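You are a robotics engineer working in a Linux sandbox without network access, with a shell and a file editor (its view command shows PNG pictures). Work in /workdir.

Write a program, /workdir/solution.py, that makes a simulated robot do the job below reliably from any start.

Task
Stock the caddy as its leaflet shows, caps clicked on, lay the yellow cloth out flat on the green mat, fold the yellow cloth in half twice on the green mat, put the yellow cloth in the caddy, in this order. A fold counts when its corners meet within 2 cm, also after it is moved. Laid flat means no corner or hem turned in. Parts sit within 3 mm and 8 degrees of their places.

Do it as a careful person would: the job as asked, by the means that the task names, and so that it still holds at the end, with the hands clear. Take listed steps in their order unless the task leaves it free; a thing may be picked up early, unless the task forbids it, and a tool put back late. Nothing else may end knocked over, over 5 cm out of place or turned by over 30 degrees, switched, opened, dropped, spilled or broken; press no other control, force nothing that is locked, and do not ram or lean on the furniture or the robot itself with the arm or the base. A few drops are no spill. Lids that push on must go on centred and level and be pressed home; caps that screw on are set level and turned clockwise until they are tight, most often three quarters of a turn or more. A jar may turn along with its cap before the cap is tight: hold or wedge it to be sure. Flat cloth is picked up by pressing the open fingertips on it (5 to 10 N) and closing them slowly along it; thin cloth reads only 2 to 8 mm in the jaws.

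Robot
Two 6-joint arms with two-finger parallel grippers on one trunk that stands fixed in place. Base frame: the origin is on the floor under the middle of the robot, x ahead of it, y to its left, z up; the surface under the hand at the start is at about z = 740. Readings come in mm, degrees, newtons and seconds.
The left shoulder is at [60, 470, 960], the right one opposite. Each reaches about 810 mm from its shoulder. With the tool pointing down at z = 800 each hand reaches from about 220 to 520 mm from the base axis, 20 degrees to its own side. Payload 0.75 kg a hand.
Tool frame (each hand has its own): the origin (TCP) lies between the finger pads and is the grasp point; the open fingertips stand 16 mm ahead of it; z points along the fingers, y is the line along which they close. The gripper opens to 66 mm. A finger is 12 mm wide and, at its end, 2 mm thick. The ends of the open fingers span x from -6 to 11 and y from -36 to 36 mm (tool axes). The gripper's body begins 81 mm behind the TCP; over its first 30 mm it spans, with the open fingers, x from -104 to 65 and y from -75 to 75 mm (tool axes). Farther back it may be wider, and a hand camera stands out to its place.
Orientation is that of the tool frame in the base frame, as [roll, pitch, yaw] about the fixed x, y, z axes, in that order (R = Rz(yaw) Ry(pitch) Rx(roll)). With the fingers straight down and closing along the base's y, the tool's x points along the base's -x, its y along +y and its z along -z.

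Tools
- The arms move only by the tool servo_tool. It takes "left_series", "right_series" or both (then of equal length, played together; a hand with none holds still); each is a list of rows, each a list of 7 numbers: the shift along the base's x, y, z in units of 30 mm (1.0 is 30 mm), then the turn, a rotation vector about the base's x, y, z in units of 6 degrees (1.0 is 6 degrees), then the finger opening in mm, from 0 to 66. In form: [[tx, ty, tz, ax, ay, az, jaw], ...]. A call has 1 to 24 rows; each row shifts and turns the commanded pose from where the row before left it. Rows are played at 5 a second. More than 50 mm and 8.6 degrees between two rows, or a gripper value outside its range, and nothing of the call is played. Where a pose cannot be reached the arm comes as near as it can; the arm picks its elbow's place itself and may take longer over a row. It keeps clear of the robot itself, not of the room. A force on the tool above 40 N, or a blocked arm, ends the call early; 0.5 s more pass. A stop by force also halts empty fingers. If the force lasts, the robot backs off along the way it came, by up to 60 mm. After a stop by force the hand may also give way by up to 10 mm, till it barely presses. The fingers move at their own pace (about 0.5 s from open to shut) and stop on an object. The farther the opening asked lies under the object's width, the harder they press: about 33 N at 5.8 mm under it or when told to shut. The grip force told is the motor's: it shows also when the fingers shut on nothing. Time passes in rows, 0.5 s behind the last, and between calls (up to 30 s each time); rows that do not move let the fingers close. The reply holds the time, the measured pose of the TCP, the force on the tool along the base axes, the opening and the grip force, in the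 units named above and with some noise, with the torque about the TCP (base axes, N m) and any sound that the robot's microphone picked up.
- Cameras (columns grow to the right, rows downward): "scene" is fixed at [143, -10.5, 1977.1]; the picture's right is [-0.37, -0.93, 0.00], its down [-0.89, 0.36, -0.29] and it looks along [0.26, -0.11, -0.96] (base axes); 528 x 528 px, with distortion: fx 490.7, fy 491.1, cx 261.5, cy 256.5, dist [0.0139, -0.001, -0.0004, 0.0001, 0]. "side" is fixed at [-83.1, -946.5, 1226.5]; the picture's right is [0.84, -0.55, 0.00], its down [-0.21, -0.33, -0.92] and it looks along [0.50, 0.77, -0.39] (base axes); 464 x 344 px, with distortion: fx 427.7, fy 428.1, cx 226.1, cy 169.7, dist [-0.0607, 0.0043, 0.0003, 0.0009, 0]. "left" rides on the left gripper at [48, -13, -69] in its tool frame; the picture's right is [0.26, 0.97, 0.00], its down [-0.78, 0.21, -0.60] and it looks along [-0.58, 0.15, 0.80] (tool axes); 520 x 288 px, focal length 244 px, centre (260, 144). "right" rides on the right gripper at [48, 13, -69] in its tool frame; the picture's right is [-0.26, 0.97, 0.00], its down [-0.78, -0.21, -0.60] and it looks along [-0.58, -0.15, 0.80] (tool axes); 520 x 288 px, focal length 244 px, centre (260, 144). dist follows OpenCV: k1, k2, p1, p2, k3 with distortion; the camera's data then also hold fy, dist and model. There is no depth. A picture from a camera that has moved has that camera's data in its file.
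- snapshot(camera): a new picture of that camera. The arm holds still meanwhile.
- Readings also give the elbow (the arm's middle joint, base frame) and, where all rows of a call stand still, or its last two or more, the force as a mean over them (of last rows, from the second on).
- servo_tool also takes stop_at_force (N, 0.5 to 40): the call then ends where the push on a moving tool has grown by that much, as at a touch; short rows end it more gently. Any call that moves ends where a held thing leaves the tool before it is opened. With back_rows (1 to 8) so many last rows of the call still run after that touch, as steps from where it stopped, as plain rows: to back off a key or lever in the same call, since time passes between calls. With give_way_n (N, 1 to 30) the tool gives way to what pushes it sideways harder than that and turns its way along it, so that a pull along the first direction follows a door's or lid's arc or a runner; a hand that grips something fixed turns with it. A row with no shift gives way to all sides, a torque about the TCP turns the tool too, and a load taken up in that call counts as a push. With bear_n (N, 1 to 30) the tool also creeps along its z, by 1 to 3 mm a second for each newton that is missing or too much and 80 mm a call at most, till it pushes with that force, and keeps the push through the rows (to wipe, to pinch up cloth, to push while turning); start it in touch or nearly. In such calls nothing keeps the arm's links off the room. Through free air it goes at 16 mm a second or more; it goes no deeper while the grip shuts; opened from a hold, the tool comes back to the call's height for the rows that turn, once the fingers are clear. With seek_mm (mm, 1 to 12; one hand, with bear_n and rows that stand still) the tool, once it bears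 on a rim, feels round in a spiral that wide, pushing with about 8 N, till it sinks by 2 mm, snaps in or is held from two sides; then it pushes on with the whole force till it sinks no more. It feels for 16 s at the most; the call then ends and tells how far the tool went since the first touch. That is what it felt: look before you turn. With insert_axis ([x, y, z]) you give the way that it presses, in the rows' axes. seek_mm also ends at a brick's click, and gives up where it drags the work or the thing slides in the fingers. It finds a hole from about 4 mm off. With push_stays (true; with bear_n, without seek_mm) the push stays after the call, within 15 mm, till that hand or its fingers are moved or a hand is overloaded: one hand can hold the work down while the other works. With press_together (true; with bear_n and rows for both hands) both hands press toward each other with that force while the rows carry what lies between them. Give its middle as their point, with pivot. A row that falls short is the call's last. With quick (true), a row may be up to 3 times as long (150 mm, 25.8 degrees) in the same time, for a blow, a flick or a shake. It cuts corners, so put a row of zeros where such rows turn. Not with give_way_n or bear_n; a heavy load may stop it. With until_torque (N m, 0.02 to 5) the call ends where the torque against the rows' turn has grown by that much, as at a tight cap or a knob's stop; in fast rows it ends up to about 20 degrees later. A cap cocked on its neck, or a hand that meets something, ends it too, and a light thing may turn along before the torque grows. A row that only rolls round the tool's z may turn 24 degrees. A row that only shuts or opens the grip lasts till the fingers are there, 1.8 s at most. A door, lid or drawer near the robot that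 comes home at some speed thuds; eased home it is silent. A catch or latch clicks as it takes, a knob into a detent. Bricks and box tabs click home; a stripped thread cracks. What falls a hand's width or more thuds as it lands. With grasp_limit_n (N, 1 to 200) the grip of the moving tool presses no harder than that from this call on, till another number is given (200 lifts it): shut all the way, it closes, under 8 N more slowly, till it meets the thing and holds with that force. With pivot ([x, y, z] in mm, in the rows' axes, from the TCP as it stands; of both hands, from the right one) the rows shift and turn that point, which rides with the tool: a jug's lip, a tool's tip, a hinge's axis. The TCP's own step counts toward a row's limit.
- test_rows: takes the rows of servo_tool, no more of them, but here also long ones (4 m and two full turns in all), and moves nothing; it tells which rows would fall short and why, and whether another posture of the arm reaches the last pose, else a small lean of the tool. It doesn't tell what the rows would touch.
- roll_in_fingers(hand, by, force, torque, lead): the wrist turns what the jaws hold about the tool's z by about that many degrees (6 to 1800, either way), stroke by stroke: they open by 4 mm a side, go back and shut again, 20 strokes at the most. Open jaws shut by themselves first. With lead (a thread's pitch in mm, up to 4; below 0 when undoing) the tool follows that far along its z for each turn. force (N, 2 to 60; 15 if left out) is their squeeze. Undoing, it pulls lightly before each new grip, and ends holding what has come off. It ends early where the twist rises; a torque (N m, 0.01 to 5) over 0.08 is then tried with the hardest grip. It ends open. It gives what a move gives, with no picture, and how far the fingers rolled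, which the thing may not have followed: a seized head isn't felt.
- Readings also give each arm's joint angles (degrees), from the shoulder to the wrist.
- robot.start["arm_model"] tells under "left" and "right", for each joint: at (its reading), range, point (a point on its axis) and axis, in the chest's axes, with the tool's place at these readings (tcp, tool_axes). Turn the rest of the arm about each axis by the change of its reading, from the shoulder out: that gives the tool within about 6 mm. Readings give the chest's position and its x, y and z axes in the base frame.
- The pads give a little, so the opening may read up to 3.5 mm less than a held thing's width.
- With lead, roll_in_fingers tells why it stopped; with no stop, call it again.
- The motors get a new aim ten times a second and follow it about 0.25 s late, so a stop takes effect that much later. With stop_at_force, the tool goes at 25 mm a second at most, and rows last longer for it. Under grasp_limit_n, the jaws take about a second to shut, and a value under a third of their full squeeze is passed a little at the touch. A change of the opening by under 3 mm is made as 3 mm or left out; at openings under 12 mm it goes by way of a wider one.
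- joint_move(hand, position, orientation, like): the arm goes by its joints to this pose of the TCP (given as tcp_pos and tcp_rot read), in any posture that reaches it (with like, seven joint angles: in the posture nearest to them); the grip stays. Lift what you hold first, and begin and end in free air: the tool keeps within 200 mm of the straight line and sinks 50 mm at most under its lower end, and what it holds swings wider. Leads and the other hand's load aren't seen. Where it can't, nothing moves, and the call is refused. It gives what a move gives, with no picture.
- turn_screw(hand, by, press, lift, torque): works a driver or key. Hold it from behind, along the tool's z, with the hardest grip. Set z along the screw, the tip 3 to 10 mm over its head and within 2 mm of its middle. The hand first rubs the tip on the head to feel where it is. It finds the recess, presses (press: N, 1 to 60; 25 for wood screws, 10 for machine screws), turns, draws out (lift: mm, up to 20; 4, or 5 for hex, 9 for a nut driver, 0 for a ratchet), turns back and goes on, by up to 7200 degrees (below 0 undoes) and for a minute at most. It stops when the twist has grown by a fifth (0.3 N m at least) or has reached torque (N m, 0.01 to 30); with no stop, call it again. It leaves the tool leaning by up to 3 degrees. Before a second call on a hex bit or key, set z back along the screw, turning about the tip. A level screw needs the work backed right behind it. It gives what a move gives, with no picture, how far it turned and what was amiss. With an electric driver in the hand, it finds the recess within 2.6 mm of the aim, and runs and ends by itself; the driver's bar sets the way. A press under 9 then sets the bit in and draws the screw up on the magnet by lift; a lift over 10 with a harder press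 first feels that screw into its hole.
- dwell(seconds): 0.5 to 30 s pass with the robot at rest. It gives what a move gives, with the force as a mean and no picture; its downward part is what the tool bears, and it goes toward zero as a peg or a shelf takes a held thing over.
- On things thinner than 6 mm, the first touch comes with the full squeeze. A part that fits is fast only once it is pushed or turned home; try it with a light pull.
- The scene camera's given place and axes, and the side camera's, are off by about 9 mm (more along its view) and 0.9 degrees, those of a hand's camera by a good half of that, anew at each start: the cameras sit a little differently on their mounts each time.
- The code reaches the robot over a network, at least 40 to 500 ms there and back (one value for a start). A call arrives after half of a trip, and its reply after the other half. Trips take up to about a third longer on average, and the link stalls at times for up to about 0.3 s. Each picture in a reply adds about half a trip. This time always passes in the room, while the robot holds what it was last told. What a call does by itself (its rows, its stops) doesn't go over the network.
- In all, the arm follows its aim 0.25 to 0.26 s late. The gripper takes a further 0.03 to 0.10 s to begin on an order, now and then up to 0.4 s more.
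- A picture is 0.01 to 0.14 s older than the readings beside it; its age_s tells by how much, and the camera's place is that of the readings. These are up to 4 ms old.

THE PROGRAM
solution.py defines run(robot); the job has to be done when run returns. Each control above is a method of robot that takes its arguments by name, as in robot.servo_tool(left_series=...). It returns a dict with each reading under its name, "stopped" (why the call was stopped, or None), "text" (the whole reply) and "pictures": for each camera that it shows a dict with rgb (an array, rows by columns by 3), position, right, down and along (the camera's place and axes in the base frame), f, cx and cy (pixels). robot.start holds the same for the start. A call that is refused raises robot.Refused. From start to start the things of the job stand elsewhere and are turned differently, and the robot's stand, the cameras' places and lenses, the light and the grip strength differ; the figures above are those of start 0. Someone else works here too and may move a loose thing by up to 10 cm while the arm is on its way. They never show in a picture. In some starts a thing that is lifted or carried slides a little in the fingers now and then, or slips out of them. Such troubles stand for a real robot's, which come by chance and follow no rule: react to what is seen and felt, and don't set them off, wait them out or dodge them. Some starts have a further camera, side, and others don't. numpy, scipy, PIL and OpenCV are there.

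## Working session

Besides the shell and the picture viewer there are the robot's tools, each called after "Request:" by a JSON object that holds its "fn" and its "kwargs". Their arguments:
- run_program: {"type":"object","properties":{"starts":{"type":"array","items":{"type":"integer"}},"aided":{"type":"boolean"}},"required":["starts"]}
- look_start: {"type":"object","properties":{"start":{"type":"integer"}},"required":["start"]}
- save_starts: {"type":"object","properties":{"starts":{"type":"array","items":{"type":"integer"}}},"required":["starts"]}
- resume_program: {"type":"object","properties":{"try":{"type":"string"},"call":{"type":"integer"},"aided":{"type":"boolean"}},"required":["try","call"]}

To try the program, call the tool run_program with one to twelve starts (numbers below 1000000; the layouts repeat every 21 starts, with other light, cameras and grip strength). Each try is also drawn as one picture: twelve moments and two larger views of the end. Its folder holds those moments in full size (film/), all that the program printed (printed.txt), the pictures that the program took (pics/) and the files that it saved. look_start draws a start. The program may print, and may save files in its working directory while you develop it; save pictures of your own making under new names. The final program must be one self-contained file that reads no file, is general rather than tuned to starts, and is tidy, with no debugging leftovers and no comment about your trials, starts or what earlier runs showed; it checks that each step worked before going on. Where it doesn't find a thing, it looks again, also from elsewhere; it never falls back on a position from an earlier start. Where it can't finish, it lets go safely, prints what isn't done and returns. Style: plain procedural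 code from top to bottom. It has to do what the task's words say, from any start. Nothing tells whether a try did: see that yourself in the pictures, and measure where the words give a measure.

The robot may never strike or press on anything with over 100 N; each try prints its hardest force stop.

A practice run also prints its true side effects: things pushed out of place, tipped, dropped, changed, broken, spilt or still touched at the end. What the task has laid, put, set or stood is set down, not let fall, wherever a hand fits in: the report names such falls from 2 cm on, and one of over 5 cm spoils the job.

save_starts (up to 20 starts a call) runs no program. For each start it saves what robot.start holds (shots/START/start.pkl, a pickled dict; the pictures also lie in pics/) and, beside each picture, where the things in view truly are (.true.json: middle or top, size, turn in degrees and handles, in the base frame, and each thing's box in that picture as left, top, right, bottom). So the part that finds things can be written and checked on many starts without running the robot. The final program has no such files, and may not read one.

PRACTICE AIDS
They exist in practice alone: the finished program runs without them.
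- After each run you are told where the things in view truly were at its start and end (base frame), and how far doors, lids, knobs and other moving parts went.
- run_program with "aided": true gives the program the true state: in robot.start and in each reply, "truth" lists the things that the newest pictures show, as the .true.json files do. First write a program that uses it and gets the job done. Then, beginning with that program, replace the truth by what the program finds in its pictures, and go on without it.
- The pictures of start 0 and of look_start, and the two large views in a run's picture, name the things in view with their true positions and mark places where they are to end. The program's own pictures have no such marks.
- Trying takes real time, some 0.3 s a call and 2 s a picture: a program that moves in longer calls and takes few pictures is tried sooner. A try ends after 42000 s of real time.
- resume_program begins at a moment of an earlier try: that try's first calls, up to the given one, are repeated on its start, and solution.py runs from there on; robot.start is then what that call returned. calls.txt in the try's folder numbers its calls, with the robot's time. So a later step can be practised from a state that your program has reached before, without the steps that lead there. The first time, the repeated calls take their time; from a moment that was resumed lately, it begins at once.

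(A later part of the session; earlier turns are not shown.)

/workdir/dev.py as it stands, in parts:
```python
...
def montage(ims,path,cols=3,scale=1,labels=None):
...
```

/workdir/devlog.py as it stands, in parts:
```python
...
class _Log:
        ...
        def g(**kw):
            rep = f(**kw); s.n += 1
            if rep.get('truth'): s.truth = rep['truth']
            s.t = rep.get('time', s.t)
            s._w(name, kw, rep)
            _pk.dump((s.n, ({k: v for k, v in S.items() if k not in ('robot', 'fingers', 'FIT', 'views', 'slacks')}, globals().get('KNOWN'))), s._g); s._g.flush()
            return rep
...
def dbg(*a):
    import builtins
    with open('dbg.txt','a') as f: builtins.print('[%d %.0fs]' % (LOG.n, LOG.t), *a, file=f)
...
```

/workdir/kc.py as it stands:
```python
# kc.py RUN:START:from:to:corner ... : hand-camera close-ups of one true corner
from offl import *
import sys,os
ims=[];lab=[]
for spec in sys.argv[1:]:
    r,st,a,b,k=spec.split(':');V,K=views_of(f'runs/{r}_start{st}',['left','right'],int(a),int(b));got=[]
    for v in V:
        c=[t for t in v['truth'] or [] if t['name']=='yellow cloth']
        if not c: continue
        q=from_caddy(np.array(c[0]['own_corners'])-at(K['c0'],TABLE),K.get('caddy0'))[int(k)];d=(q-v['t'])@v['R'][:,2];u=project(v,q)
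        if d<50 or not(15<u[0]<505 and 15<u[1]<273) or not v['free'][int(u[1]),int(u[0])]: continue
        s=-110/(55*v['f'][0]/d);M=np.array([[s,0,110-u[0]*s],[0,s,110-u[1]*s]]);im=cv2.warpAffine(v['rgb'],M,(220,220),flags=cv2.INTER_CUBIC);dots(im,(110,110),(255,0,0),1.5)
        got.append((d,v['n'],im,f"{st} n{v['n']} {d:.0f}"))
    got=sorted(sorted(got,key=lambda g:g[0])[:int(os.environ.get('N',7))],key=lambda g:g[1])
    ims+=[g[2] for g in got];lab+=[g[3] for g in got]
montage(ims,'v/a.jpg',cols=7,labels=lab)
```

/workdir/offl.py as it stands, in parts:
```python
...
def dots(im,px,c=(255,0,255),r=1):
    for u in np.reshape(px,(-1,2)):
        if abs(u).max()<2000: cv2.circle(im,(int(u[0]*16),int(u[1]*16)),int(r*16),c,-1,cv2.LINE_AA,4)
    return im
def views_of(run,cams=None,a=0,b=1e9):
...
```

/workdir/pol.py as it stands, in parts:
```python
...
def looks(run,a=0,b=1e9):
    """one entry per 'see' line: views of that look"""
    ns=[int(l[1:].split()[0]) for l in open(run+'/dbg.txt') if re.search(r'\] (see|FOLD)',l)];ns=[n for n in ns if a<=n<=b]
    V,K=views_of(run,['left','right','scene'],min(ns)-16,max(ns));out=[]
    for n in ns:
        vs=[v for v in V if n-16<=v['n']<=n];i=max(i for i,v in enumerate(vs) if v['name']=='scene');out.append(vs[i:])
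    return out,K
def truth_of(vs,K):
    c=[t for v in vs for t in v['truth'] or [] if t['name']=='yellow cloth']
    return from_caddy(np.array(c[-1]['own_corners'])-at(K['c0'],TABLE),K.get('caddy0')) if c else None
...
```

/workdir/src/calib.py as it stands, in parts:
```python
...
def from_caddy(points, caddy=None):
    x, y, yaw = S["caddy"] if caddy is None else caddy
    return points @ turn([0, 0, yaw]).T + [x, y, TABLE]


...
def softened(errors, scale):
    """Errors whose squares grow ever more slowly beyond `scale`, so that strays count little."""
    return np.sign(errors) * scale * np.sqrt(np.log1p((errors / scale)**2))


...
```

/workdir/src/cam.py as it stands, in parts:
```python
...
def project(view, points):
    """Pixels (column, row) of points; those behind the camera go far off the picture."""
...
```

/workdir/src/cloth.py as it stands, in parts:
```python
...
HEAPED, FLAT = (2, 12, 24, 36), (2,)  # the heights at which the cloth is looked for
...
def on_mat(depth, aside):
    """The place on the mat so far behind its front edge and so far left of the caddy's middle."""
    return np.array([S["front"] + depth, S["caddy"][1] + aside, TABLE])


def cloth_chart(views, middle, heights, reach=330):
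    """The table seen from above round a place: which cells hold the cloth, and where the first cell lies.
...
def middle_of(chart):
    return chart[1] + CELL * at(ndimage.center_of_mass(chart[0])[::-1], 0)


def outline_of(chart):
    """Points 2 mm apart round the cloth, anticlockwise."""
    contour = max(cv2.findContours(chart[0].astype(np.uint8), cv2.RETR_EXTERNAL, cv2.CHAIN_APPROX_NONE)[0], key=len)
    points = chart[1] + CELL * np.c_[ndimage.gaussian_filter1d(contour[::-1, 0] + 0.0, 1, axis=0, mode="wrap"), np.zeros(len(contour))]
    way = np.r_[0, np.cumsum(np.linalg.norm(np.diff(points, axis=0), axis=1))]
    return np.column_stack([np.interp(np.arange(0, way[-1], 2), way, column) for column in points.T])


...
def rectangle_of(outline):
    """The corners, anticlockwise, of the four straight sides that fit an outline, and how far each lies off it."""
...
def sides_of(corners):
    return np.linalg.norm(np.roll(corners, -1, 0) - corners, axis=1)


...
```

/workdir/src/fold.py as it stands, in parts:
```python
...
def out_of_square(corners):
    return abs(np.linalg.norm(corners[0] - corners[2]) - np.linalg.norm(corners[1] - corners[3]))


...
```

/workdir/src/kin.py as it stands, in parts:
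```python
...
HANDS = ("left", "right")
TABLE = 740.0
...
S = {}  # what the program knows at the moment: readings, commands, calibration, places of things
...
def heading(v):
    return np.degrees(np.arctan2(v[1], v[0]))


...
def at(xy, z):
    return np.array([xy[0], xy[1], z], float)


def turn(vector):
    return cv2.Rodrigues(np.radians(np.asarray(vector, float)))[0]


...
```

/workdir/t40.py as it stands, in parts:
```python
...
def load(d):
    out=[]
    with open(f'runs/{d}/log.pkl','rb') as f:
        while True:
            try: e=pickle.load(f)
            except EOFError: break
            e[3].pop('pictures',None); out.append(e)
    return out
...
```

```bash
cd /workdir && cat > t47.py <<'EOF'
# flap overshoot through fold 2 and transfer
import sys,re,glob,ast,numpy as np
for r in sys.argv[1:]:
  for d in sorted(glob.glob(f'runs/{r}_start*')):
    L=open(d+'/dbg.txt').read().split('\n');out=[];flap=None
    for i,l in enumerate(L):
        m=re.match(r'\[(\d+) \d+s\] (FOLD1|FOLD2|pinched|over|open|hang|laid) (\[\[.*?\]\]) ([\d.]+) ([\d.]+)',l)
        if m:
            c=np.array(ast.literal_eval(m[3]))
            if m[2]=='FOLD1': flap=np.argsort(c[:,1])[:2]; base=np.argsort(c[:,1])[2:]; out=[]; continue
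            if flap is None or m[2] in('pinched',): continue
            out.append(f"{m[2]} {(c[flap,1]-c[base,1].max()).tolist()} x{int(c[flap,0].mean()-c[base,0].mean())} z{(c[flap,2]-740).tolist()}")
        elif '  lean ' in l: out.append(' '.join(l.split('end')[0].split()[2:]))
        elif '  tip ' in l and l.count('[')==3: out.append('off'+' '.join(l.split('[')[-1].split()))
        elif '  scoop ' in l: out.append('askew '+l.split()[3])
        elif '  scooped ' in l: out.append('in'+' '.join(l.split('[')[-1].split()))
        elif ' pinch ' in l and out: out.append('w'+l.split()[-1][:-2])
    print(d[5:],' | '.join(out))
EOF
python3 t47.py 049 050; N=4 python3 kc.py 050:5:96:136:1 050:17:220:275:1 050:10:135:170:0 050:19:190:208:1 050:19:190:208:3 050:3:195:215:3 050:3:195:215:1 >/dev/null 2>&1; grep " rub " runs/050_start*/dbg.txt
```

```text
049_start13 lean 0 tip [ 1. 36.9 0. ] | over [-53, -50] x-5 z[32, 34] | off1.2 0.4 20.7] | open [-3, 1] x8 z[16, 17] | FOLD2 [-1, 3] x9 z[12, 12] | askew 0 | in1.1 9.5 1.2] | w5.2 | hang [-9, -4] x9 z[10, 10] | laid [-13, -6] x8 z[16, 17] | FOLD2 [-13, -6] x8 z[16, 17]
050_start1 lean 0 tip [ 3.5 35.2 0. ] | over [-33, -25] x0 z[30, 36] | off1.3 0.1 20.2] | open [11, 16] x3 z[9, 3] | FOLD2 [11, 15] x4 z[8, 3] | askew 0 | in-1.6 10.9 -0.6] | w4.2 | hang [-4, 3] x6 z[8, 6] | laid [-3, 2] x7 z[13, 10] | FOLD2 [-4, 1] x7 z[13, 10]
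050_start10 lean 5 tip [ 5.2 36.2 0. ] | over [-44, -31] x-1 z[37, 43] | off1.5 0.6 21.9] | open [6, 9] x4 z[6, 1] | FOLD2 [9, 9] x3 z[6, 1] | askew 0 | in5. 6.6 1.7] | w4.8 | hang [-6, -1] x4 z[9, 7] | laid [-7, -2] x5 z[13, 12] | FOLD2 [-8, -2] x4 z[12, 11]
050_start11 lean 5 tip [ 7.6 32.9 0. ] | over [-37, -34] x-6 z[34, 36] | off-1.1 0.7 20.5] | open [11, 17] x3 z[10, 7] | FOLD2 [12, 17] x3 z[10, 7] | askew 0 | in4.1 8.1 2.9] | w4.3 | hang [-1, 4] x2 z[11, 10] | laid [-2, 3] x3 z[14, 12] | FOLD2 [-2, 4] x3 z[14, 12]
050_start15 lean 0 tip [ 3.4 35.3 0. ] | over [-25, -24] x-18 z[53, 41] | off0.7 -0.8 20.5] | open [14, 24] x-7 z[13, 4] | FOLD2 [15, 23] x-6 z[13, 3] | askew 0 | in1.8 9.7 0.4] | w4.1 | hang [0, 11] x-5 z[12, 3] | laid [-4, 9] x-3 z[17, 8] | FOLD2 [-5, 8] x-3 z[17, 8]
050_start17 lean 0 tip [ 3. 35.9 0. ] | over [6, -3] x-14 z[42, 14] | off1.6 -1.1 20.2] | open [27, -2] x-12 z[19, 7] | FOLD2 [28, -3] x-12 z[6, 6] | askew 0 | in1.2 9. 0.7] | w4.4 | hang [15, -17] x-14 z[13, 7] | laid [13, -16] x-14 z[16, 11] | FOLD2 [13, -15] x-14 z[15, 11]
050_start19 lean 0 tip [ 3. 36.7 0. ] | over [3, -41] x-17 z[38, 39] | off0.8 1.3 21.4] | open [18, 7] x-4 z[1, 10] | FOLD2 [19, 9] x-4 z[1, 8] | askew 0 | in4.9 6.6 1.8] | w4.2 | hang [9, -5] x-1 z[2, 10] | laid [6, -8] x1 z[7, 12] | FOLD2 [6, -8] x1 z[7, 12]
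050_start2 lean 0 tip [ 3. 35.4 0. ] | over [-29, -28] x-2 z[27, 37] | off0.2 -0.7 20.2] | open [14, 5] x1 z[8, 7] | FOLD2 [16, 7] x0 z[8, 7] | askew 0 | in0.3 8.6 0.5] | w4.7 | hang [8, -3] x-5 z[8, 6] | laid [8, -3] x-4 z[12, 11] | FOLD2 [8, -4] x-4 z[12, 11]
050_start3 lean 5 tip [ 2.5 33.1 0. ] | over [-2, 1] x-19 z[16, 15] | off0.5 -0.2 20.7] | open [3, 5] x-16 z[9, 9] | FOLD2 [4, 4] x-15 z[5, 7] | askew -24 | in-0. 10.2 -1. ] | w3.2 | hang [2, 1] x-13 z[3, 4] | laid [3, 4] x-11 z[12, 11] | FOLD2 [3, 4] x-11 z[12, 11]
050_start5 lean 0 tip [ 1.5 35. 0. ] | over [-41, -43] x-5 z[30, 29] | off-0.2 -0.5 20. ] | open [12, 7] x-2 z[7, 12] | FOLD2 [12, 7] x-1 z[6, 6] | askew 0 | in3.6 6.6 0. ] | w4.2 | hang [8, 2] x5 z[6, 6] | laid [6, 2] x4 z[12, 11] | FOLD2 [6, 2] x3 z[13, 13]
050_start6 lean 0 tip [ 2.7 34. 0. ] | over [-40, -34] x-6 z[34, 41] | off1. -0.3 20.5] | open [13, 18] x0 z[11, 8] | FOLD2 [15, 18] x0 z[8, 3] | askew 0 | in-1.8 10.3 -1.1] | w4.5 | hang [-19, 6] x6 z[6, 7] | laid [-28, 4] x7 z[11, 10] | FOLD2 [-27, 5] x8 z[10, 10]
050_start7 lean 0 tip [ 2.7 34.5 0. ] | over [-43, -36] x-8 z[33, 33] | off-0.5 0.2 20.4] | open [9, 10] x-4 z[14, 12] | FOLD2 [10, 11] x-2 z[11, 11] | askew 0 | in1.1 8.4 -2.9] | w4.8 | hang [-2, 0] x-1 z[12, 12] | laid [-4, -1] x-2 z[17, 17] | FOLD2 [-4, -2] x-2 z[17, 17]
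050_start9 lean 0 tip [ 3.6 36. 0. ] | over [-25, -41] x-2 z[41, 32] | off0. -0.4 21.5] | open [15, 9] x1 z[13, 19] | FOLD2 [15, 10] x2 z[4, 6] | askew 0 | in1.2 9.1 -1. ] | w4.9 | hang [8, 2] x-2 z[6, 8] | laid [7, 2] x-1 z[12, 13] | FOLD2 [7, 2] x-2 z[11, 13]
runs/050_start10/dbg.txt:[133 246s]   rub [ 5.  5.  2. 12.] [267. 180. 740.]
runs/050_start17/dbg.txt:[147 290s]   rub [ 5.  6.  7. 23.] [274. 174. 740.]
runs/050_start17/dbg.txt:[171 336s]   rub [ 6.  6.  4. 25.] [305. 182. 740.]
runs/050_start17/dbg.txt:[228 449s]   rub [18.  3.  9.  5.] [ 305. -162.  740.]
runs/050_start17/dbg.txt:[240 473s]   rub [21.  2. 10.  6.] [ 307. -172.  740.]
runs/050_start19/dbg.txt:[188 348s]   rub [ 9.  6.  0. 10.] [260. 126. 740.]
runs/050_start3/dbg.txt:[198 367s]   rub [ 1. 10.  6. 10.] [ 638. -139.  740.]
runs/050_start3/dbg.txt:[203 375s]   rub [ 1. 10.  7.  9.] [ 638. -139.  740.]
runs/050_start5/dbg.txt:[104 192s]   rub [ 3.  6.  5. 11.] [301. 172. 740.]
runs/050_start5/dbg.txt:[116 212s]   rub [4. 6. 8. 9.] [291. 185. 740.]
runs/050_start9/dbg.txt:[159 231s]   rub [17.  3.  6.  9.] [239. -74. 740.]
runs/050_start9/dbg.txt:[189 270s]   rub [13.  1.  8.  6.] [242. -54. 740.]
```

View /workdir/v/a.jpg

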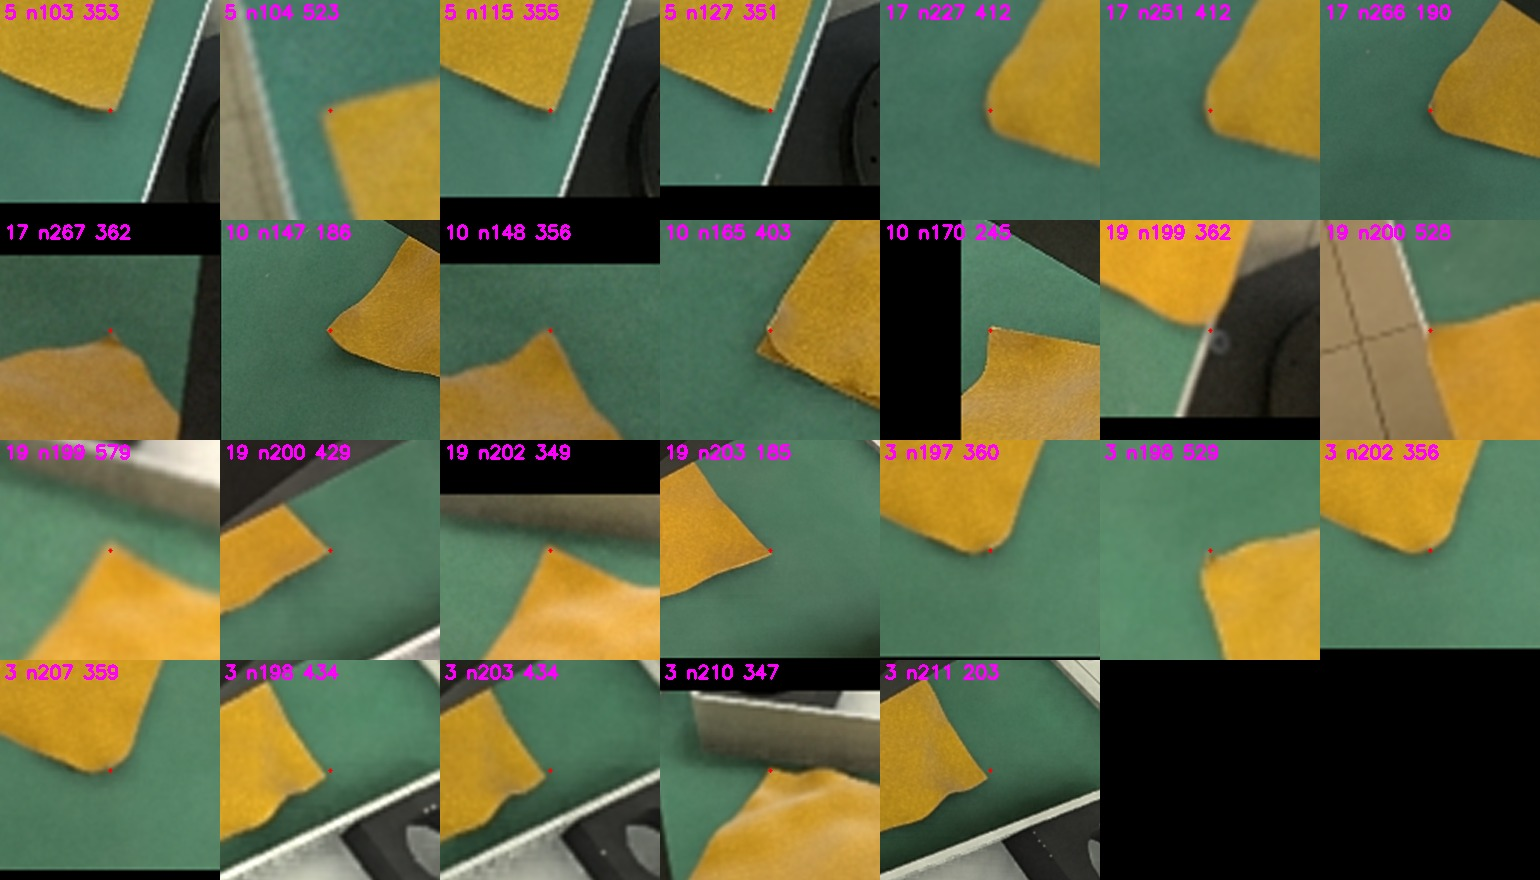

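```bash
cd /workdir && grep "see 6\|FOLD1\|see 5\|see 4" runs/050_start5/dbg.txt | cut -c1-140; cat > t48.py <<'EOF'
# t48.py RUN:START:from:to:corner : all cameras' close-ups round one true corner (wider)
from offl import *
import sys,os
ims=[];lab=[]
for spec in sys.argv[1:]:
    r,st,a,b,k=spec.split(':');V,K=views_of(f'runs/{r}_start{st}',['left','right','scene','side'],int(a),int(b))
    for v in V:
        c=[t for t in v['truth'] or [] if t['name']=='yellow cloth']
        if not c: continue
        Q=from_caddy(np.array(c[0]['own_corners'])-at(K['c0'],TABLE),K.get('caddy0'));q=Q[int(k)];d=(q-v['t'])@v['R'][:,2];u=project(v,q);H,W=v['free'].shape
        if d<50 or not(15<u[0]<W-15 and 15<u[1]<H-15) or not v['free'][int(u[1]),int(u[0])] or (v['name'] in('scene','side') and not os.environ.get('ALL')): continue
        s=(-1 if v['name'] in HANDS else 1)*130/(float(os.environ.get('MM',80))*v['f'][0]/d);M=np.array([[s,0,130-u[0]*s],[0,s,130-u[1]*s]]);im=cv2.warpAffine(v['rgb'],M,(260,260),flags=cv2.INTER_CUBIC)
        dots(im,(project(v,Q)-u)*s+130,(0,0,255),1.2);dots(im,(130,130),(255,0,0),1.5)
        ims.append(im);lab.append(f"{st} n{v['n']} {v['name'][0]} {d:.0f}")
montage(ims,'v/a.jpg',cols=6,labels=lab)
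EOF
python3 t48.py 050:5:126:156:0 050:5:176:182:0 050:6:156:187:0 >/dev/null 2>&1
```

```text
[104 192s] see 4 [[597, 139, 742], [306, 163, 750], [307, -130, 744], [602, -126, 741]] 0.99 756.0 [66.1, 65.8] 
[116 212s] see 5 [[586, 148, 741], [296, 178, 748], [296, -116, 745], [590, -117, 741]] 1.0 754.0 [66.1, 65.8] 
[128 232s] see 6 [[578, 158, 741], [287, 189, 749], [286, -106, 745], [581, -108, 741]] 1.0 755.0 [65.8, 65.8] 
[149 269s] FOLD1 [[438, 242, 744], [439, 274, 741], [442, -22, 741], [443, -22, 742]] 0.51 757.0 [65.5, 65.5] 
```

View /workdir/v/a.jpg

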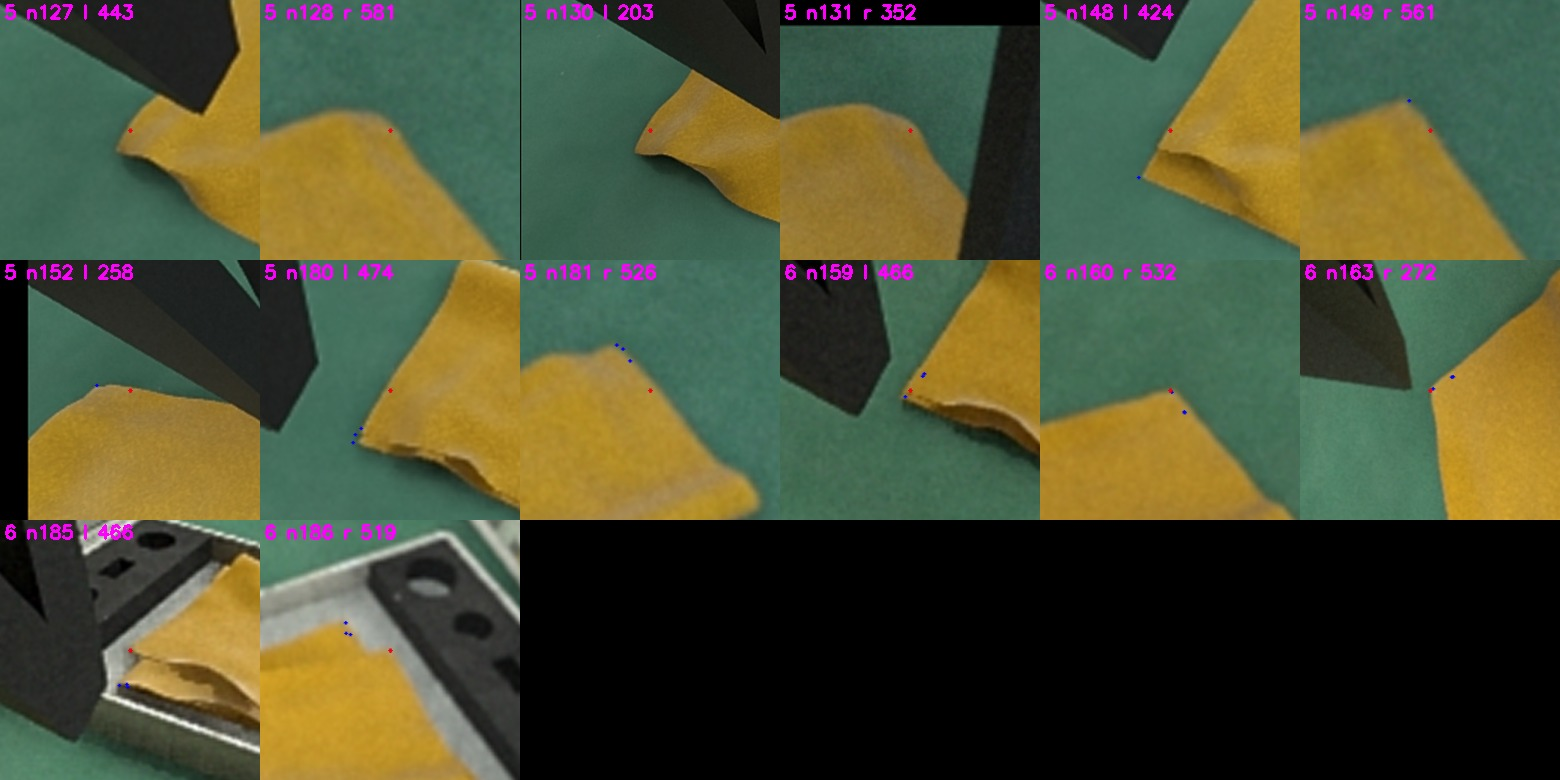

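```bash
cd /workdir && cat > t49.py <<'EOF'
# dataset of near-flat looks: outline + true corners -> flat.pkl
from pol import *
import offl,glob;offl.QUIET=True
out=[]
for run in sorted(glob.glob('runs/038_start*')+glob.glob('runs/050_start*')):
    L=[l for l in open(run+'/dbg.txt') if '] see' in l and float(l.split(']]')[1].split()[0])>=0.93]
    if not L: continue
    ns=[int(l[1:].split()[0]) for l in L]
    sets,K=looks(run,min(ns),max(ns))
    for vs in sets:
        if vs[-1]['n'] not in ns: continue
        m=middle_of(cloth_chart(vs,on_mat(250,270),(10,),520))
        l=L[ns.index(vs[-1]['n'])]
        out.append(dict(run=run[5:],n=vs[-1]['n'],o=outline_of(cloth_chart(vs,m,FLAT)),c=truth_of(vs,K),front=S['front'],open=float(l.split(']]')[1].split()[0]),
            single=[outline_of(cloth_chart([v],m,FLAT)) for v in vs]))
pickle.dump(out,open('flat.pkl','wb'));print(len(out))
EOF
time python3 t49.py 2>&1 | tail -3
cat > t50.py <<'EOF'
from offl import *
D=pickle.load(open('flat.pkl','rb'))
def square_fit(o,side):
    c,_=rectangle_of(o);m=c.mean(0)
    def loc(x): return (o-at(x,TABLE))@turn([0,0,x[2]])
    def err(x): l=np.abs(loc(x)[:,:2]); return l.max(1)-side/2
    x=least_squares(lambda x:softened(err(x),1.5),[m[0],m[1],heading(c[1]-c[0])]).x
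    cs=at(x,TABLE)+np.array([[-1,-1,0],[1,-1,0],[1,1,0],[-1,1,0]])*side/2@turn([0,0,x[2]]).T
    return cs,err(x)
rows=[]
for d in D:
    o,c=d['o'],d['c'];co,fl=rectangle_of(o)
    # true tuck: how much shorter the true diagonals/sides are
    s=sides_of(at([0,0],0)+c*[1,1,0]);dg=[np.linalg.norm((c[i]-c[i+2])[:2]) for i in (0,1)]
    tuck=294-s.min()
    cs,e=square_fit(o,298);g=np.linalg.norm(cs[:,None]-o,axis=2)
    tips=o[np.argmax((o-co.mean(0))@(co-co.mean(0)).T,0)]
    rows.append((tuck,f"{d['run']:12s} {d['n']:4d} open {d['open']:.2f} tuck {tuck:5.1f} z{int(c[:,2].max()-740):3d} | flaw {fl:5.1f} side {sides_of(co).min():4.0f} oos {out_of_square(co):4.1f} | sq gap {g.min(1).max():5.1f} in {-e.min():5.1f} | tipside {sides_of(tips).min():4.0f} diag {min(np.linalg.norm(tips[i]-tips[i+2]) for i in (0,1)):4.0f} front {co[:,0].min()-d['front']:4.0f}"))
for r in sorted(rows): print(r[1])
EOF
python3 t50.py
```

```text
59
050_start11   130 open 1.00 tuck   0.6 z  5 | flaw   5.1 side  296 oos  5.7 | sq gap   7.1 in   5.4 | tipside  289 diag  410 front    8
038_start7    181 open 1.00 tuck   1.2 z  1 | flaw   5.4 side  295 oos  1.5 | sq gap   5.6 in   4.0 | tipside  292 diag  412 front   23
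050_start7    137 open 0.99 tuck   2.0 z  1 | flaw   6.1 side  292 oos  0.3 | sq gap   7.1 in   5.9 | tipside  290 diag  411 front   11
038_start13    97 open 0.99 tuck   2.7 z  1 | flaw   4.8 side  293 oos  1.1 | sq gap   8.1 in   5.7 | tipside  289 diag  410 front   18
038_start5    161 open 0.99 tuck   3.0 z  7 | flaw   6.0 side  295 oos  0.1 | sq gap   7.6 in   4.8 | tipside  286 diag  411 front   33
050_start15   116 open 1.00 tuck   3.0 z  1 | flaw   5.1 side  291 oos  1.3 | sq gap   6.6 in   5.4 | tipside  286 diag  412 front   31
050_start6    107 open 1.00 tuck   4.0 z  9 | flaw   5.2 side  295 oos  2.3 | sq gap   4.7 in   6.1 | tipside  290 diag  415 front   48
050_start9    204 open 1.00 tuck   4.8 z  2 | flaw  22.6 side  289 oos  1.1 | sq gap  28.0 in  21.5 | tipside  268 diag  396 front  -22
038_start11   248 open 0.99 tuck   4.8 z  8 | flaw   5.0 side  266 oos  8.6 | sq gap  17.0 in  16.8 | tipside  264 diag  399 front    1
038_start1    123 open 0.98 tuck   5.0 z  5 | flaw   5.8 side  294 oos  7.9 | sq gap   6.7 in   5.2 | tipside  288 diag  412 front   34
038_start0    199 open 1.00 tuck   5.0 z  9 | flaw   4.8 side  293 oos  2.5 | sq gap   5.8 in   6.1 | tipside  290 diag  414 front   36
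050_start7    125 open 0.98 tuck   5.0 z  1 | flaw   6.2 side  284 oos  9.8 | sq gap   9.6 in  10.2 | tipside  288 diag  405 front   35
050_start2    169 open 0.99 tuck   5.2 z  1 | flaw   6.5 side  292 oos  1.5 | sq gap  10.9 in   7.3 | tipside  287 diag  405 front   36
038_start9    249 open 0.98 tuck   5.9 z  1 | flaw   7.0 side  291 oos  2.6 | sq gap   7.2 in   6.9 | tipside  287 diag  411 front   18
038_start11   260 open 0.98 tuck   6.8 z  8 | flaw   7.1 side  291 oos 14.5 | sq gap  10.4 in   9.6 | tipside  283 diag  404 front   -6
038_start9    234 open 0.98 tuck   6.9 z  1 | flaw   3.9 side  274 oos  0.4 | sq gap  24.7 in  24.2 | tipside  271 diag  399 front    1
050_start9    243 open 0.98 tuck   8.0 z  2 | flaw   7.1 side  293 oos  3.2 | sq gap  10.6 in   7.8 | tipside  285 diag  406 front   41
038_start14   173 open 0.98 tuck   8.7 z 10 | flaw   5.6 side  288 oos 17.2 | sq gap  16.1 in  11.3 | tipside  283 diag  399 front   22
038_start3    178 open 0.99 tuck   8.7 z 17 | flaw  13.0 side  292 oos  3.5 | sq gap  15.8 in  11.1 | tipside  277 diag  397 front   27
038_start9    219 open 0.96 tuck   8.9 z  1 | flaw   5.6 side  286 oos 11.4 | sq gap  10.4 in   8.3 | tipside  283 diag  403 front   26
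038_start3    166 open 0.98 tuck   9.0 z 17 | flaw   8.7 side  277 oos  3.2 | sq gap  22.8 in  20.0 | tipside  276 diag  396 front    1
050_start11   118 open 0.97 tuck   9.4 z  5 | flaw   6.4 side  288 oos 15.4 | sq gap  14.7 in  13.5 | tipside  279 diag  400 front   15
050_start9    189 open 0.99 tuck   9.5 z  1 | flaw  13.5 side  292 oos  8.0 | sq gap  15.3 in  11.6 | tipside  279 diag  402 front  -13
038_start9    204 open 0.98 tuck  10.9 z  1 | flaw   7.5 side  287 oos  2.0 | sq gap  10.0 in   8.8 | tipside  282 diag  409 front   27
050_start1    126 open 0.98 tuck  11.0 z  3 | flaw   5.6 side  289 oos 15.2 | sq gap  14.7 in  11.6 | tipside  281 diag  397 front   33
050_start10   145 open 0.99 tuck  11.0 z 22 | flaw   7.2 side  291 oos  1.9 | sq gap   7.8 in   7.0 | tipside  286 diag  408 front   12
050_start19   188 open 0.96 tuck  11.0 z 17 | flaw  12.5 side  285 oos  9.0 | sq gap  14.9 in  20.2 | tipside  282 diag  401 front    3
050_start19   200 open 0.97 tuck  11.9 z 19 | flaw   8.8 side  287 oos  2.3 | sq gap  14.5 in  10.8 | tipside  283 diag  403 front    1
038_start7    169 open 0.99 tuck  12.7 z  1 | flaw   7.5 side  290 oos 14.6 | sq gap  16.6 in  12.2 | tipside  280 diag  399 front   34
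050_start17   264 open 0.98 tuck  12.9 z 11 | flaw  14.8 side  288 oos 19.1 | sq gap  12.7 in  14.5 | tipside  278 diag  402 front   37
038_start5    128 open 0.97 tuck  13.7 z 12 | flaw   9.4 side  287 oos  3.9 | sq gap  13.0 in  17.4 | tipside  281 diag  405 front   32
050_start3    198 open 0.97 tuck  14.0 z 13 | flaw  10.3 side  289 oos  7.6 | sq gap  17.9 in  12.6 | tipside  281 diag  392 front   45
050_start3    203 open 0.97 tuck  14.0 z 13 | flaw  10.1 side  288 oos  8.1 | sq gap  17.8 in  12.6 | tipside  279 diag  392 front   45
050_start3    208 open 0.97 tuck  14.0 z 13 | flaw   9.6 side  289 oos  7.8 | sq gap  15.4 in  10.2 | tipside  282 diag  393 front   45
038_start1    251 open 0.97 tuck  14.0 z 10 | flaw  11.4 side  288 oos 21.5 | sq gap  16.3 in  18.8 | tipside  277 diag  405 front   36
050_start9    174 open 0.99 tuck  14.7 z  2 | flaw  20.7 side  272 oos 14.4 | sq gap  43.0 in  34.5 | tipside  250 diag  389 front  -20
050_start10   133 open 0.97 tuck  14.8 z 20 | flaw  12.3 side  289 oos  1.1 | sq gap  13.8 in   9.3 | tipside  281 diag  399 front   24
038_start2    133 open 0.98 tuck  17.9 z  7 | flaw   7.2 side  286 oos 12.6 | sq gap  19.5 in  15.3 | tipside  275 diag  397 front    3
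038_start3    154 open 0.95 tuck  22.1 z 17 | flaw   9.8 side  275 oos 16.5 | sq gap  26.1 in  18.8 | tipside  267 diag  387 front   30
038_start11   236 open 0.96 tuck  23.3 z  9 | flaw   6.9 side  276 oos 15.6 | sq gap  24.1 in  22.1 | tipside  269 diag  395 front   20
050_start17   252 open 0.98 tuck  24.8 z 11 | flaw  15.8 side  293 oos 12.3 | sq gap  14.4 in  11.4 | tipside  273 diag  400 front   -1
050_start9    159 open 0.98 tuck  25.3 z  1 | flaw  17.2 side  282 oos  2.9 | sq gap  31.4 in  25.0 | tipside  262 diag  394 front  -16
038_start2    121 open 0.98 tuck  27.7 z  7 | flaw   9.3 side  284 oos  9.3 | sq gap  18.0 in  13.5 | tipside  268 diag  398 front    3
050_start5    104 open 0.99 tuck  28.6 z 10 | flaw  11.1 side  287 oos 12.6 | sq gap  15.5 in  18.1 | tipside  275 diag  407 front   33
050_start5    116 open 1.00 tuck  28.7 z  8 | flaw   9.2 side  287 oos 16.3 | sq gap  18.0 in  16.3 | tipside  277 diag  401 front   23
050_start5    128 open 1.00 tuck  28.8 z  9 | flaw   8.8 side  287 oos 16.7 | sq gap  18.2 in  16.0 | tipside  277 diag  401 front   16
050_start19   176 open 0.93 tuck  29.0 z 17 | flaw  12.5 side  267 oos 11.4 | sq gap  28.4 in  27.2 | tipside  266 diag  391 front   22
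050_start17   240 open 0.98 tuck  32.7 z 11 | flaw  21.0 side  291 oos  8.4 | sq gap  21.8 in  16.0 | tipside  266 diag  393 front   -1
050_start17   228 open 0.98 tuck  32.8 z 12 | flaw  18.1 side  290 oos  0.9 | sq gap  21.4 in  15.2 | tipside  272 diag  391 front    2
050_start17   147 open 0.96 tuck  33.5 z  1 | flaw  23.7 side  290 oos 18.0 | sq gap  33.6 in  31.8 | tipside  263 diag  379 front    5
050_start17   171 open 0.93 tuck  35.9 z  4 | flaw  25.8 side  286 oos 23.9 | sq gap  39.8 in  36.4 | tipside  256 diag  374 front   29
050_start17   159 open 0.95 tuck  43.1 z  1 | flaw  21.6 side  277 oos 14.3 | sq gap  40.9 in  33.9 | tipside  253 diag  377 front   -2
050_start9    144 open 0.95 tuck  46.1 z  1 | flaw  19.7 side  275 oos  8.7 | sq gap  34.6 in  30.8 | tipside  250 diag  386 front  -14
050_start17   216 open 0.94 tuck  57.5 z 11 | flaw  18.8 side  274 oos  1.5 | sq gap  33.6 in  23.4 | tipside  246 diag  380 front   16
038_start2    109 open 0.94 tuck  60.8 z  7 | flaw  11.5 side  277 oos  9.9 | sq gap  31.6 in  22.6 | tipside  259 diag  385 front   49
038_start2     97 open 0.98 tuck  66.2 z  7 | flaw  20.7 side  281 oos  5.4 | sq gap  32.8 in  24.0 | tipside  256 diag  396 front   35
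050_start19   143 open 0.93 tuck  72.6 z 16 | flaw  23.6 side  258 oos  3.1 | sq gap  43.5 in  33.2 | tipside  231 diag  376 front   10
038_start3    121 open 0.94 tuck  82.9 z 17 | flaw  19.7 side  270 oos 13.2 | sq gap  43.8 in  35.5 | tipside  240 diag  390 front   23
038_start14   140 open 0.93 tuck 102.0 z 11 | flaw  34.3 side  269 oos 21.0 | sq gap  62.2 in  50.0 | tipside  229 diag  374 front   -6
real	0m30.402s
user	0m29.668s
sys	0m1.758s
```

```bash
cd /workdir && cat >> t50.py <<'EOF'
print()
for d in D:
    o,c=d['o'],d['c'];co,fl=rectangle_of(o);m=co.mean(0)
    tips=o[np.argmax((o-m)@(co-m).T,0)];reach=np.linalg.norm(tips[:,None]-tips,axis=2).sum(1)
    c2=c*[1,1,0];tr=np.linalg.norm(c2[:,None]-c2,axis=2).sum(1);k=np.linalg.norm((tips-c[tr.argmin()])[:,:2],axis=1).argmin()
    g=np.linalg.norm(co[:,None]-o,axis=2).min(1)
    if 294-sides_of(c2).min()>12.5: print(d['run'],d['n'],'true',k,round(np.median(tr)-tr.min()),'| reach',reach.argmin(),(990-reach).round(),'| gap',g.argmax(),g.round())
EOF
python3 t50.py | sed -n '61,200p'; grep -n "" runs/050_start6/dbg.txt | sed -n '/FOLD2/,$p' | cut -c1-170 | head -14; cat fz.py | head -30
```

```text
038_start1 251 true 0 10 | reach 0 [14. 13.  2. -8.] | gap 1 [4. 7. 1. 6.]
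038_start11 236 true 1 14 | reach 1 [27. 37. -1. 18.] | gap 2 [4. 4. 7. 5.]
038_start14 140 true 2 116 | reach 2 [26. 60. 95. -7.] | gap 2 [ 4.  4. 34.  9.]
038_start2 97 true 2 54 | reach 1 [16. 49. 44. -1.] | gap 2 [ 2. 11. 21.  8.]
038_start2 109 true 1 36 | reach 1 [19. 69. 40. 26.] | gap 1 [ 5. 11.  8.  7.]
038_start2 121 true 1 13 | reach 1 [-1. 33. 20.  9.] | gap 2 [4. 7. 9. 6.]
038_start2 133 true 1 20 | reach 1 [-8. 29.  5.  7.] | gap 1 [4. 7. 2. 5.]
038_start3 121 true 2 85 | reach 2 [13. 65. 79. 22.] | gap 2 [ 2. 10. 20. 17.]
038_start3 154 true 3 27 | reach 3 [-4. 26. 26. 49.] | gap 3 [ 6.  9.  2. 10.]
038_start5 128 true 2 9 | reach 2 [-4. -4. 13. -9.] | gap 2 [5. 2. 6. 2.]
038_start7 169 true 3 16 | reach 3 [  0.   7. -11.  18.] | gap 3 [3. 5. 5. 7.]
050_start10 133 true 3 8 | reach 3 [ 7. 15.  9. 24.] | gap 3 [ 5.  5.  2. 12.]
050_start17 147 true 3 59 | reach 3 [21. 40. 11. 60.] | gap 3 [ 5.  6.  7. 23.]
050_start17 159 true 3 69 | reach 3 [47. 49. 20. 72.] | gap 3 [ 5.  5. 10. 22.]
050_start17 171 true 3 52 | reach 3 [26. 45.  2. 68.] | gap 3 [ 6.  5.  4. 25.]
050_start17 216 true 0 52 | reach 0 [82. 31. 40. 62.] | gap 0 [19.  3. 10.  9.]
050_start17 228 true 0 52 | reach 0 [43. 12. 23. 19.] | gap 0 [18.  3.  9.  5.]
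050_start17 240 true 0 47 | reach 0 [46. 13. 20. 30.] | gap 0 [21.  2. 10.  7.]
050_start17 252 true 0 30 | reach 0 [27.  9. 16. 25.] | gap 0 [16.  2. 10.  6.]
050_start17 264 true 0 15 | reach 0 [23.  8.  9. 12.] | gap 0 [15.  4. 12.  5.]
050_start19 143 true 3 35 | reach 2 [ 43.  62. 114.  97.] | gap 3 [13. 15. 18. 24.]
050_start19 176 true 1 7 | reach 0 [51. 47. 23. 37.] | gap 3 [ 1.  5.  2. 12.]
050_start3 198 true 1 20 | reach 1 [10. 33.  7. 26.] | gap 1 [ 1. 10.  6. 10.]
050_start3 203 true 1 20 | reach 1 [ 6. 30. 14. 29.] | gap 1 [ 1. 10.  7. 10.]
050_start3 208 true 1 20 | reach 1 [10. 31.  8. 26.] | gap 3 [ 1.  9.  6. 10.]
050_start5 104 true 2 26 | reach 1 [-2. 12. 11. -9.] | gap 3 [ 3.  6.  5. 11.]
050_start5 116 true 2 29 | reach 2 [ 4.  8. 23. -7.] | gap 3 [4. 6. 8. 9.]
050_start5 128 true 2 28 | reach 2 [  3.   8.  23. -10.] | gap 3 [3. 5. 8. 9.]
050_start9 144 true 3 36 | reach 0 [76. 36. 20. 72.] | gap 3 [16.  6. 10. 19.]
050_start9 159 true 3 18 | reach 0 [59. 35. 10. 26.] | gap 0 [17.  3.  6.  9.]
050_start9 174 true 0 17 | reach 0 [55. 34. 16. -6.] | gap 0 [21.  1.  3. 10.]
40:[160 258s] FOLD2 [[420, 275, 748], [422, 260, 741], [421, 259, 743], [423, 278, 743]] 0.27 760.0 [66.0, 66.0] 
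41:[160 258s]   area 0 flaw 8.2 [157. 155. 148. 155.] [[271.0, 127.0], [428.0, 124.0], [422.0, 279.0], [274.0, 281.0]]
42:[160 258s]   scoop 0 8.798024718648488 527.9013791414494 134.9883645492169
43:[163 265s] lost 0
44:[169 271s]   scooped [-1.8 10.3 -1.1]
45:[172 276s] pinch [('right', array([347.9, 149.7, 753.4]), 4.5)]
46:[172 276s]   caddy [-4.  0.  0.] 0.97
47:[175 279s] hang [[524, -10, 746], [510, 9, 741], [509, 8, 743], [508, 15, 747]] 0.22 822.0 [66.0, 4.5] 
48:[178 283s] laid [[554, -215, 751], [540, -189, 746], [539, -187, 746], [540, -183, 750]] 0.25 786.0 [66.0, 4.2] 
49:[178 283s]   tip [-29.4 -60.   33.3]
50:[186 292s] FOLD2 [[554, -214, 750], [540, -189, 746], [538, -187, 746], [540, -182, 750]] 0.27 770.0 [66.0, 66.0] 
51:[186 292s]   area 0 flaw 9.7 [150. 156. 152. 144.] [[400.0, -337.0], [551.0, -336.0], [545.0, -180.0], [393.0, -193.0]]
52:[189 296s] END [[554, -214, 750], [540, -189, 746], [538, -187, 746], [540, -182, 750]] 0.27 770.0 [66.0, 66.0] 
# fz.py RUN START:from:to ... : zoomed views (all cams) centred on the true cloth, with true corners
from offl import *
import sys,os
ims=[];lab=[];cams=os.environ.get('CAMS','left,right,side').split(',');half=float(os.environ.get('HALF',150))
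for spec in sys.argv[2:]:
    st,a,b=map(int,spec.split(':'))
    V,K=views_of(f'runs/{sys.argv[1]}_start{st}',cams,a,b)
    for v in V:
        c=[t for t in v['truth'] or [] if t['name']=='yellow cloth']
        if not c: continue
        Wd=lambda p:from_caddy(np.array(p)-at(K['c0'],TABLE))
        q=Wd(c[0]['centre']);d=(q-v['t'])@v['R'][:,2];u=project(v,q);s=-1 if v['name'] in HANDS else 1
        h=half*v['f'][0]/max(d,170);k=s*125/h;M=np.array([[k,0,125-u[0]*k],[0,k,125-u[1]*k]]);im=cv2.warpAffine(v['rgb'],M,(250,250),flags=cv2.INTER_CUBIC)
        if v['name']!='side':
            for i,p in enumerate(Wd(c[0]['own_corners'])):
                e=M@[*project(v,p),1];dots(im,e,(255,0,0),2)
                if abs(e).max()<999: cv2.putText(im,str(i),(int(e[0])+3,int(e[1])-3),0,0.45,(0,0,255),1)
        ims.append(im);lab.append(f"{st} n{v['n']} {v['name'][0]}")
montage(ims,'v/a.jpg',cols=6,labels=lab)
```

```bash
cd /workdir && CAMS=left,right,scene,side HALF=125 python3 fz.py 050 6:156:187 7:186:217 >/dev/null 2>&1
```

```text
(no output)
```

View /workdir/v/a.jpg

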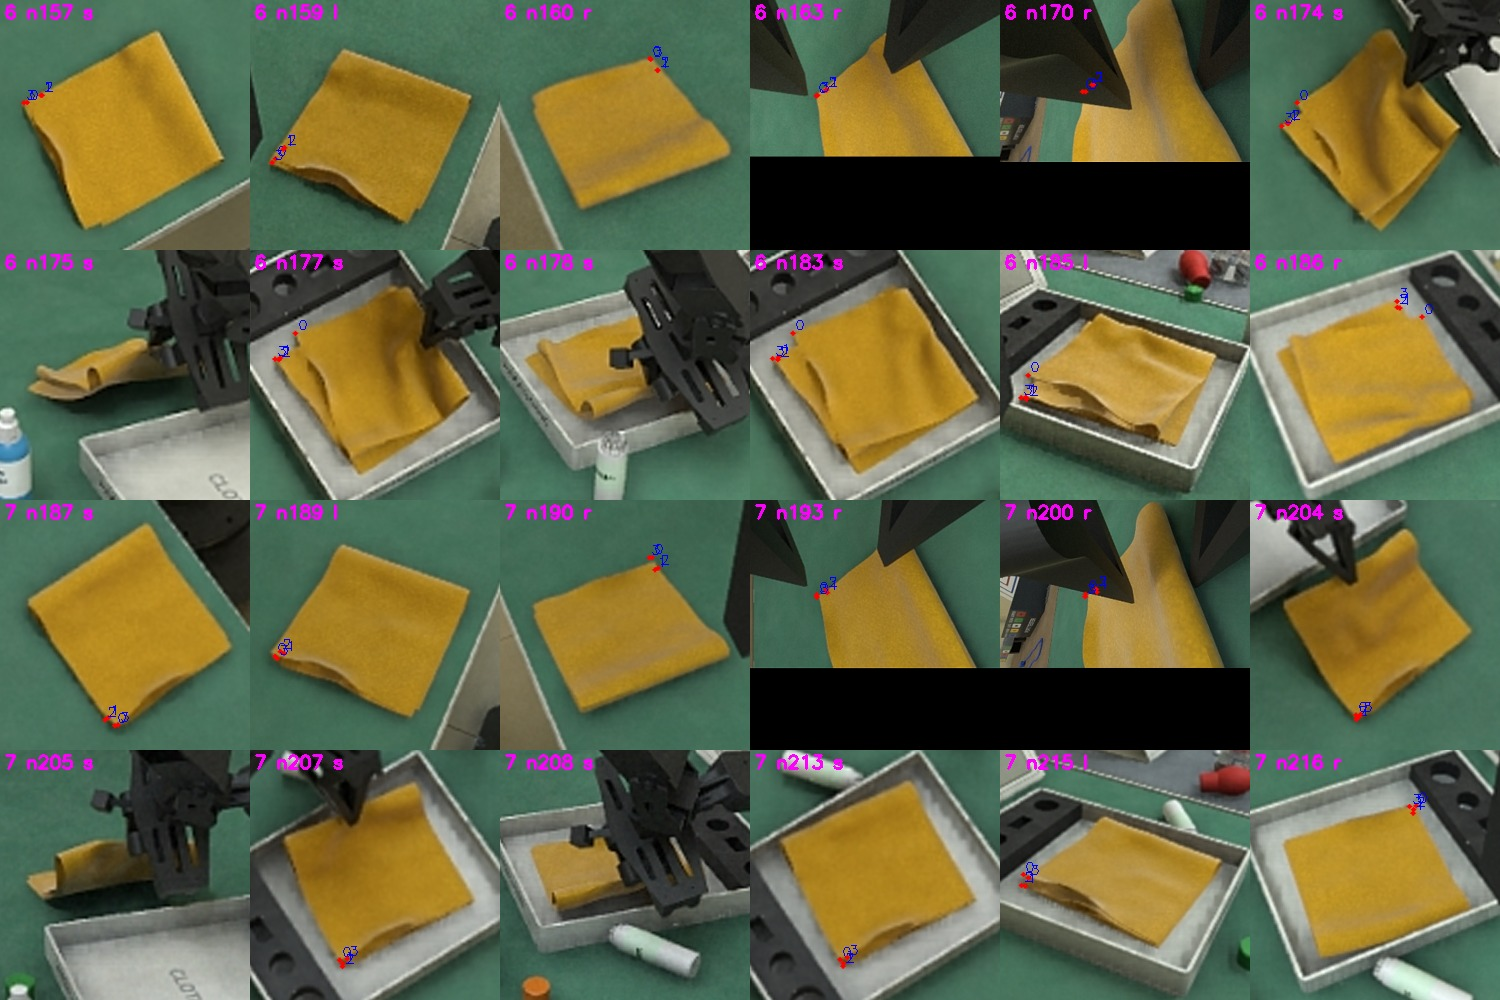

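```bash
cd /workdir && cat > t51.py <<'EOF'
import sys,re,glob,ast,numpy as np
rows=[]
for d in sorted(glob.glob('runs/050_start*')):
    L=open(d+'/dbg.txt').read().split('\n');C=[];M=[]
    for i,l in enumerate(L):
        m=re.match(r'\[(\d+) \d+s\] (FOLD1|FOLD2) (\[\[.*?\]\])',l)
        if m: C.append(np.array(ast.literal_eval(m[3]),float)); M.append(np.array(ast.literal_eval('[['+L[i+1].split('[[')[1])))
    flap=np.argsort(C[0][:,1])[:2];base=np.argsort(C[0][:,1])[2:]
    def sp(c,dy):
        c=c.copy();c[flap,1]-=dy;return int(round(max(np.linalg.norm(a-b) for a in c for b in c)))
    print(f"{d[14:]:3s} mat",[sp(C[1],k) for k in (0,4,6,8,10,14)],'caddy',[sp(C[2],k) for k in (0,2,4,6,8,10)],'| seen corner shift',(M[1][2]-M[0][2]).round(),(M[1][3]-M[0][3]).round(),'true',(C[1][:,1].max()-C[0][:,1].max()),'base',(C[1][base]-C[0][base])[:,1], 'strip len',(M[0][2]-M[0][1])[1])
EOF
python3 t51.py
```

```text
1   mat [24, 20, 19, 17, 15, 11] caddy [13, 13, 13, 14, 15, 17] | seen corner shift [1. 9.] [-3. 18.] true 15.0 base [0. 0.] strip len 299.0
10  mat [12, 9, 8, 7, 7, 9] caddy [10, 11, 13, 15, 17, 19] | seen corner shift [-2. 10.] [-5. 19.] true 12.0 base [9. 1.] strip len 298.0
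11  mat [22, 18, 17, 15, 13, 10] caddy [11, 9, 10, 11, 13, 14] | seen corner shift [-3. 18.] [-5. 17.] true 19.0 base [0. 2.] strip len 299.0
15  mat [24, 20, 19, 18, 17, 16] caddy [16, 16, 16, 16, 17, 19] | seen corner shift [-4. 23.] [-1. 14.] true 23.0 base [0. 0.] strip len 295.0
17  mat [36, 36, 36, 36, 36, 36] caddy [35, 35, 35, 35, 35, 35] | seen corner shift [-4. 25.] [-1. 12.] true 30.0 base [4. 0.] strip len 295.0
19  mat [24, 21, 19, 18, 16, 15] caddy [17, 17, 17, 17, 19, 21] | seen corner shift [-4. 19.] [ 0. 12.] true 21.0 base [3. 0.] strip len 293.0
2   mat [23, 19, 17, 15, 13, 10] caddy [13, 12, 12, 12, 14, 16] | seen corner shift [-3. 17.] [-2. 20.] true 16.0 base [4. 0.] strip len 298.0
3   mat [22, 22, 22, 22, 22, 24] caddy [19, 18, 18, 18, 18, 19] | seen corner shift [-6.  6.] [ 2. 10.] true 5.0 base [1. 1.] strip len 295.0
5   mat [42, 38, 36, 34, 32, 30] caddy [34, 32, 30, 29, 28, 28] | seen corner shift [-4. 11.] [-3. 11.] true 12.0 base [2. 0.] strip len 297.0
6   mat [19, 15, 13, 11, 9, 7] caddy [35, 35, 35, 37, 39, 41] | seen corner shift [-2. 16.] [ 1. 16.] true 18.0 base [1. 0.] strip len 298.0
7   mat [15, 13, 12, 11, 11, 11] caddy [13, 13, 14, 15, 16, 17] | seen corner shift [-3. 15.] [-4.  1.] true 10.0 base [ 0. -1.] strip len 292.0
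9   mat [19, 15, 13, 11, 9, 7] caddy [10, 8, 8, 9, 10, 11] | seen corner shift [-2. 13.] [-4. 20.] true 16.0 base [3. 1.] strip len 296.0
```

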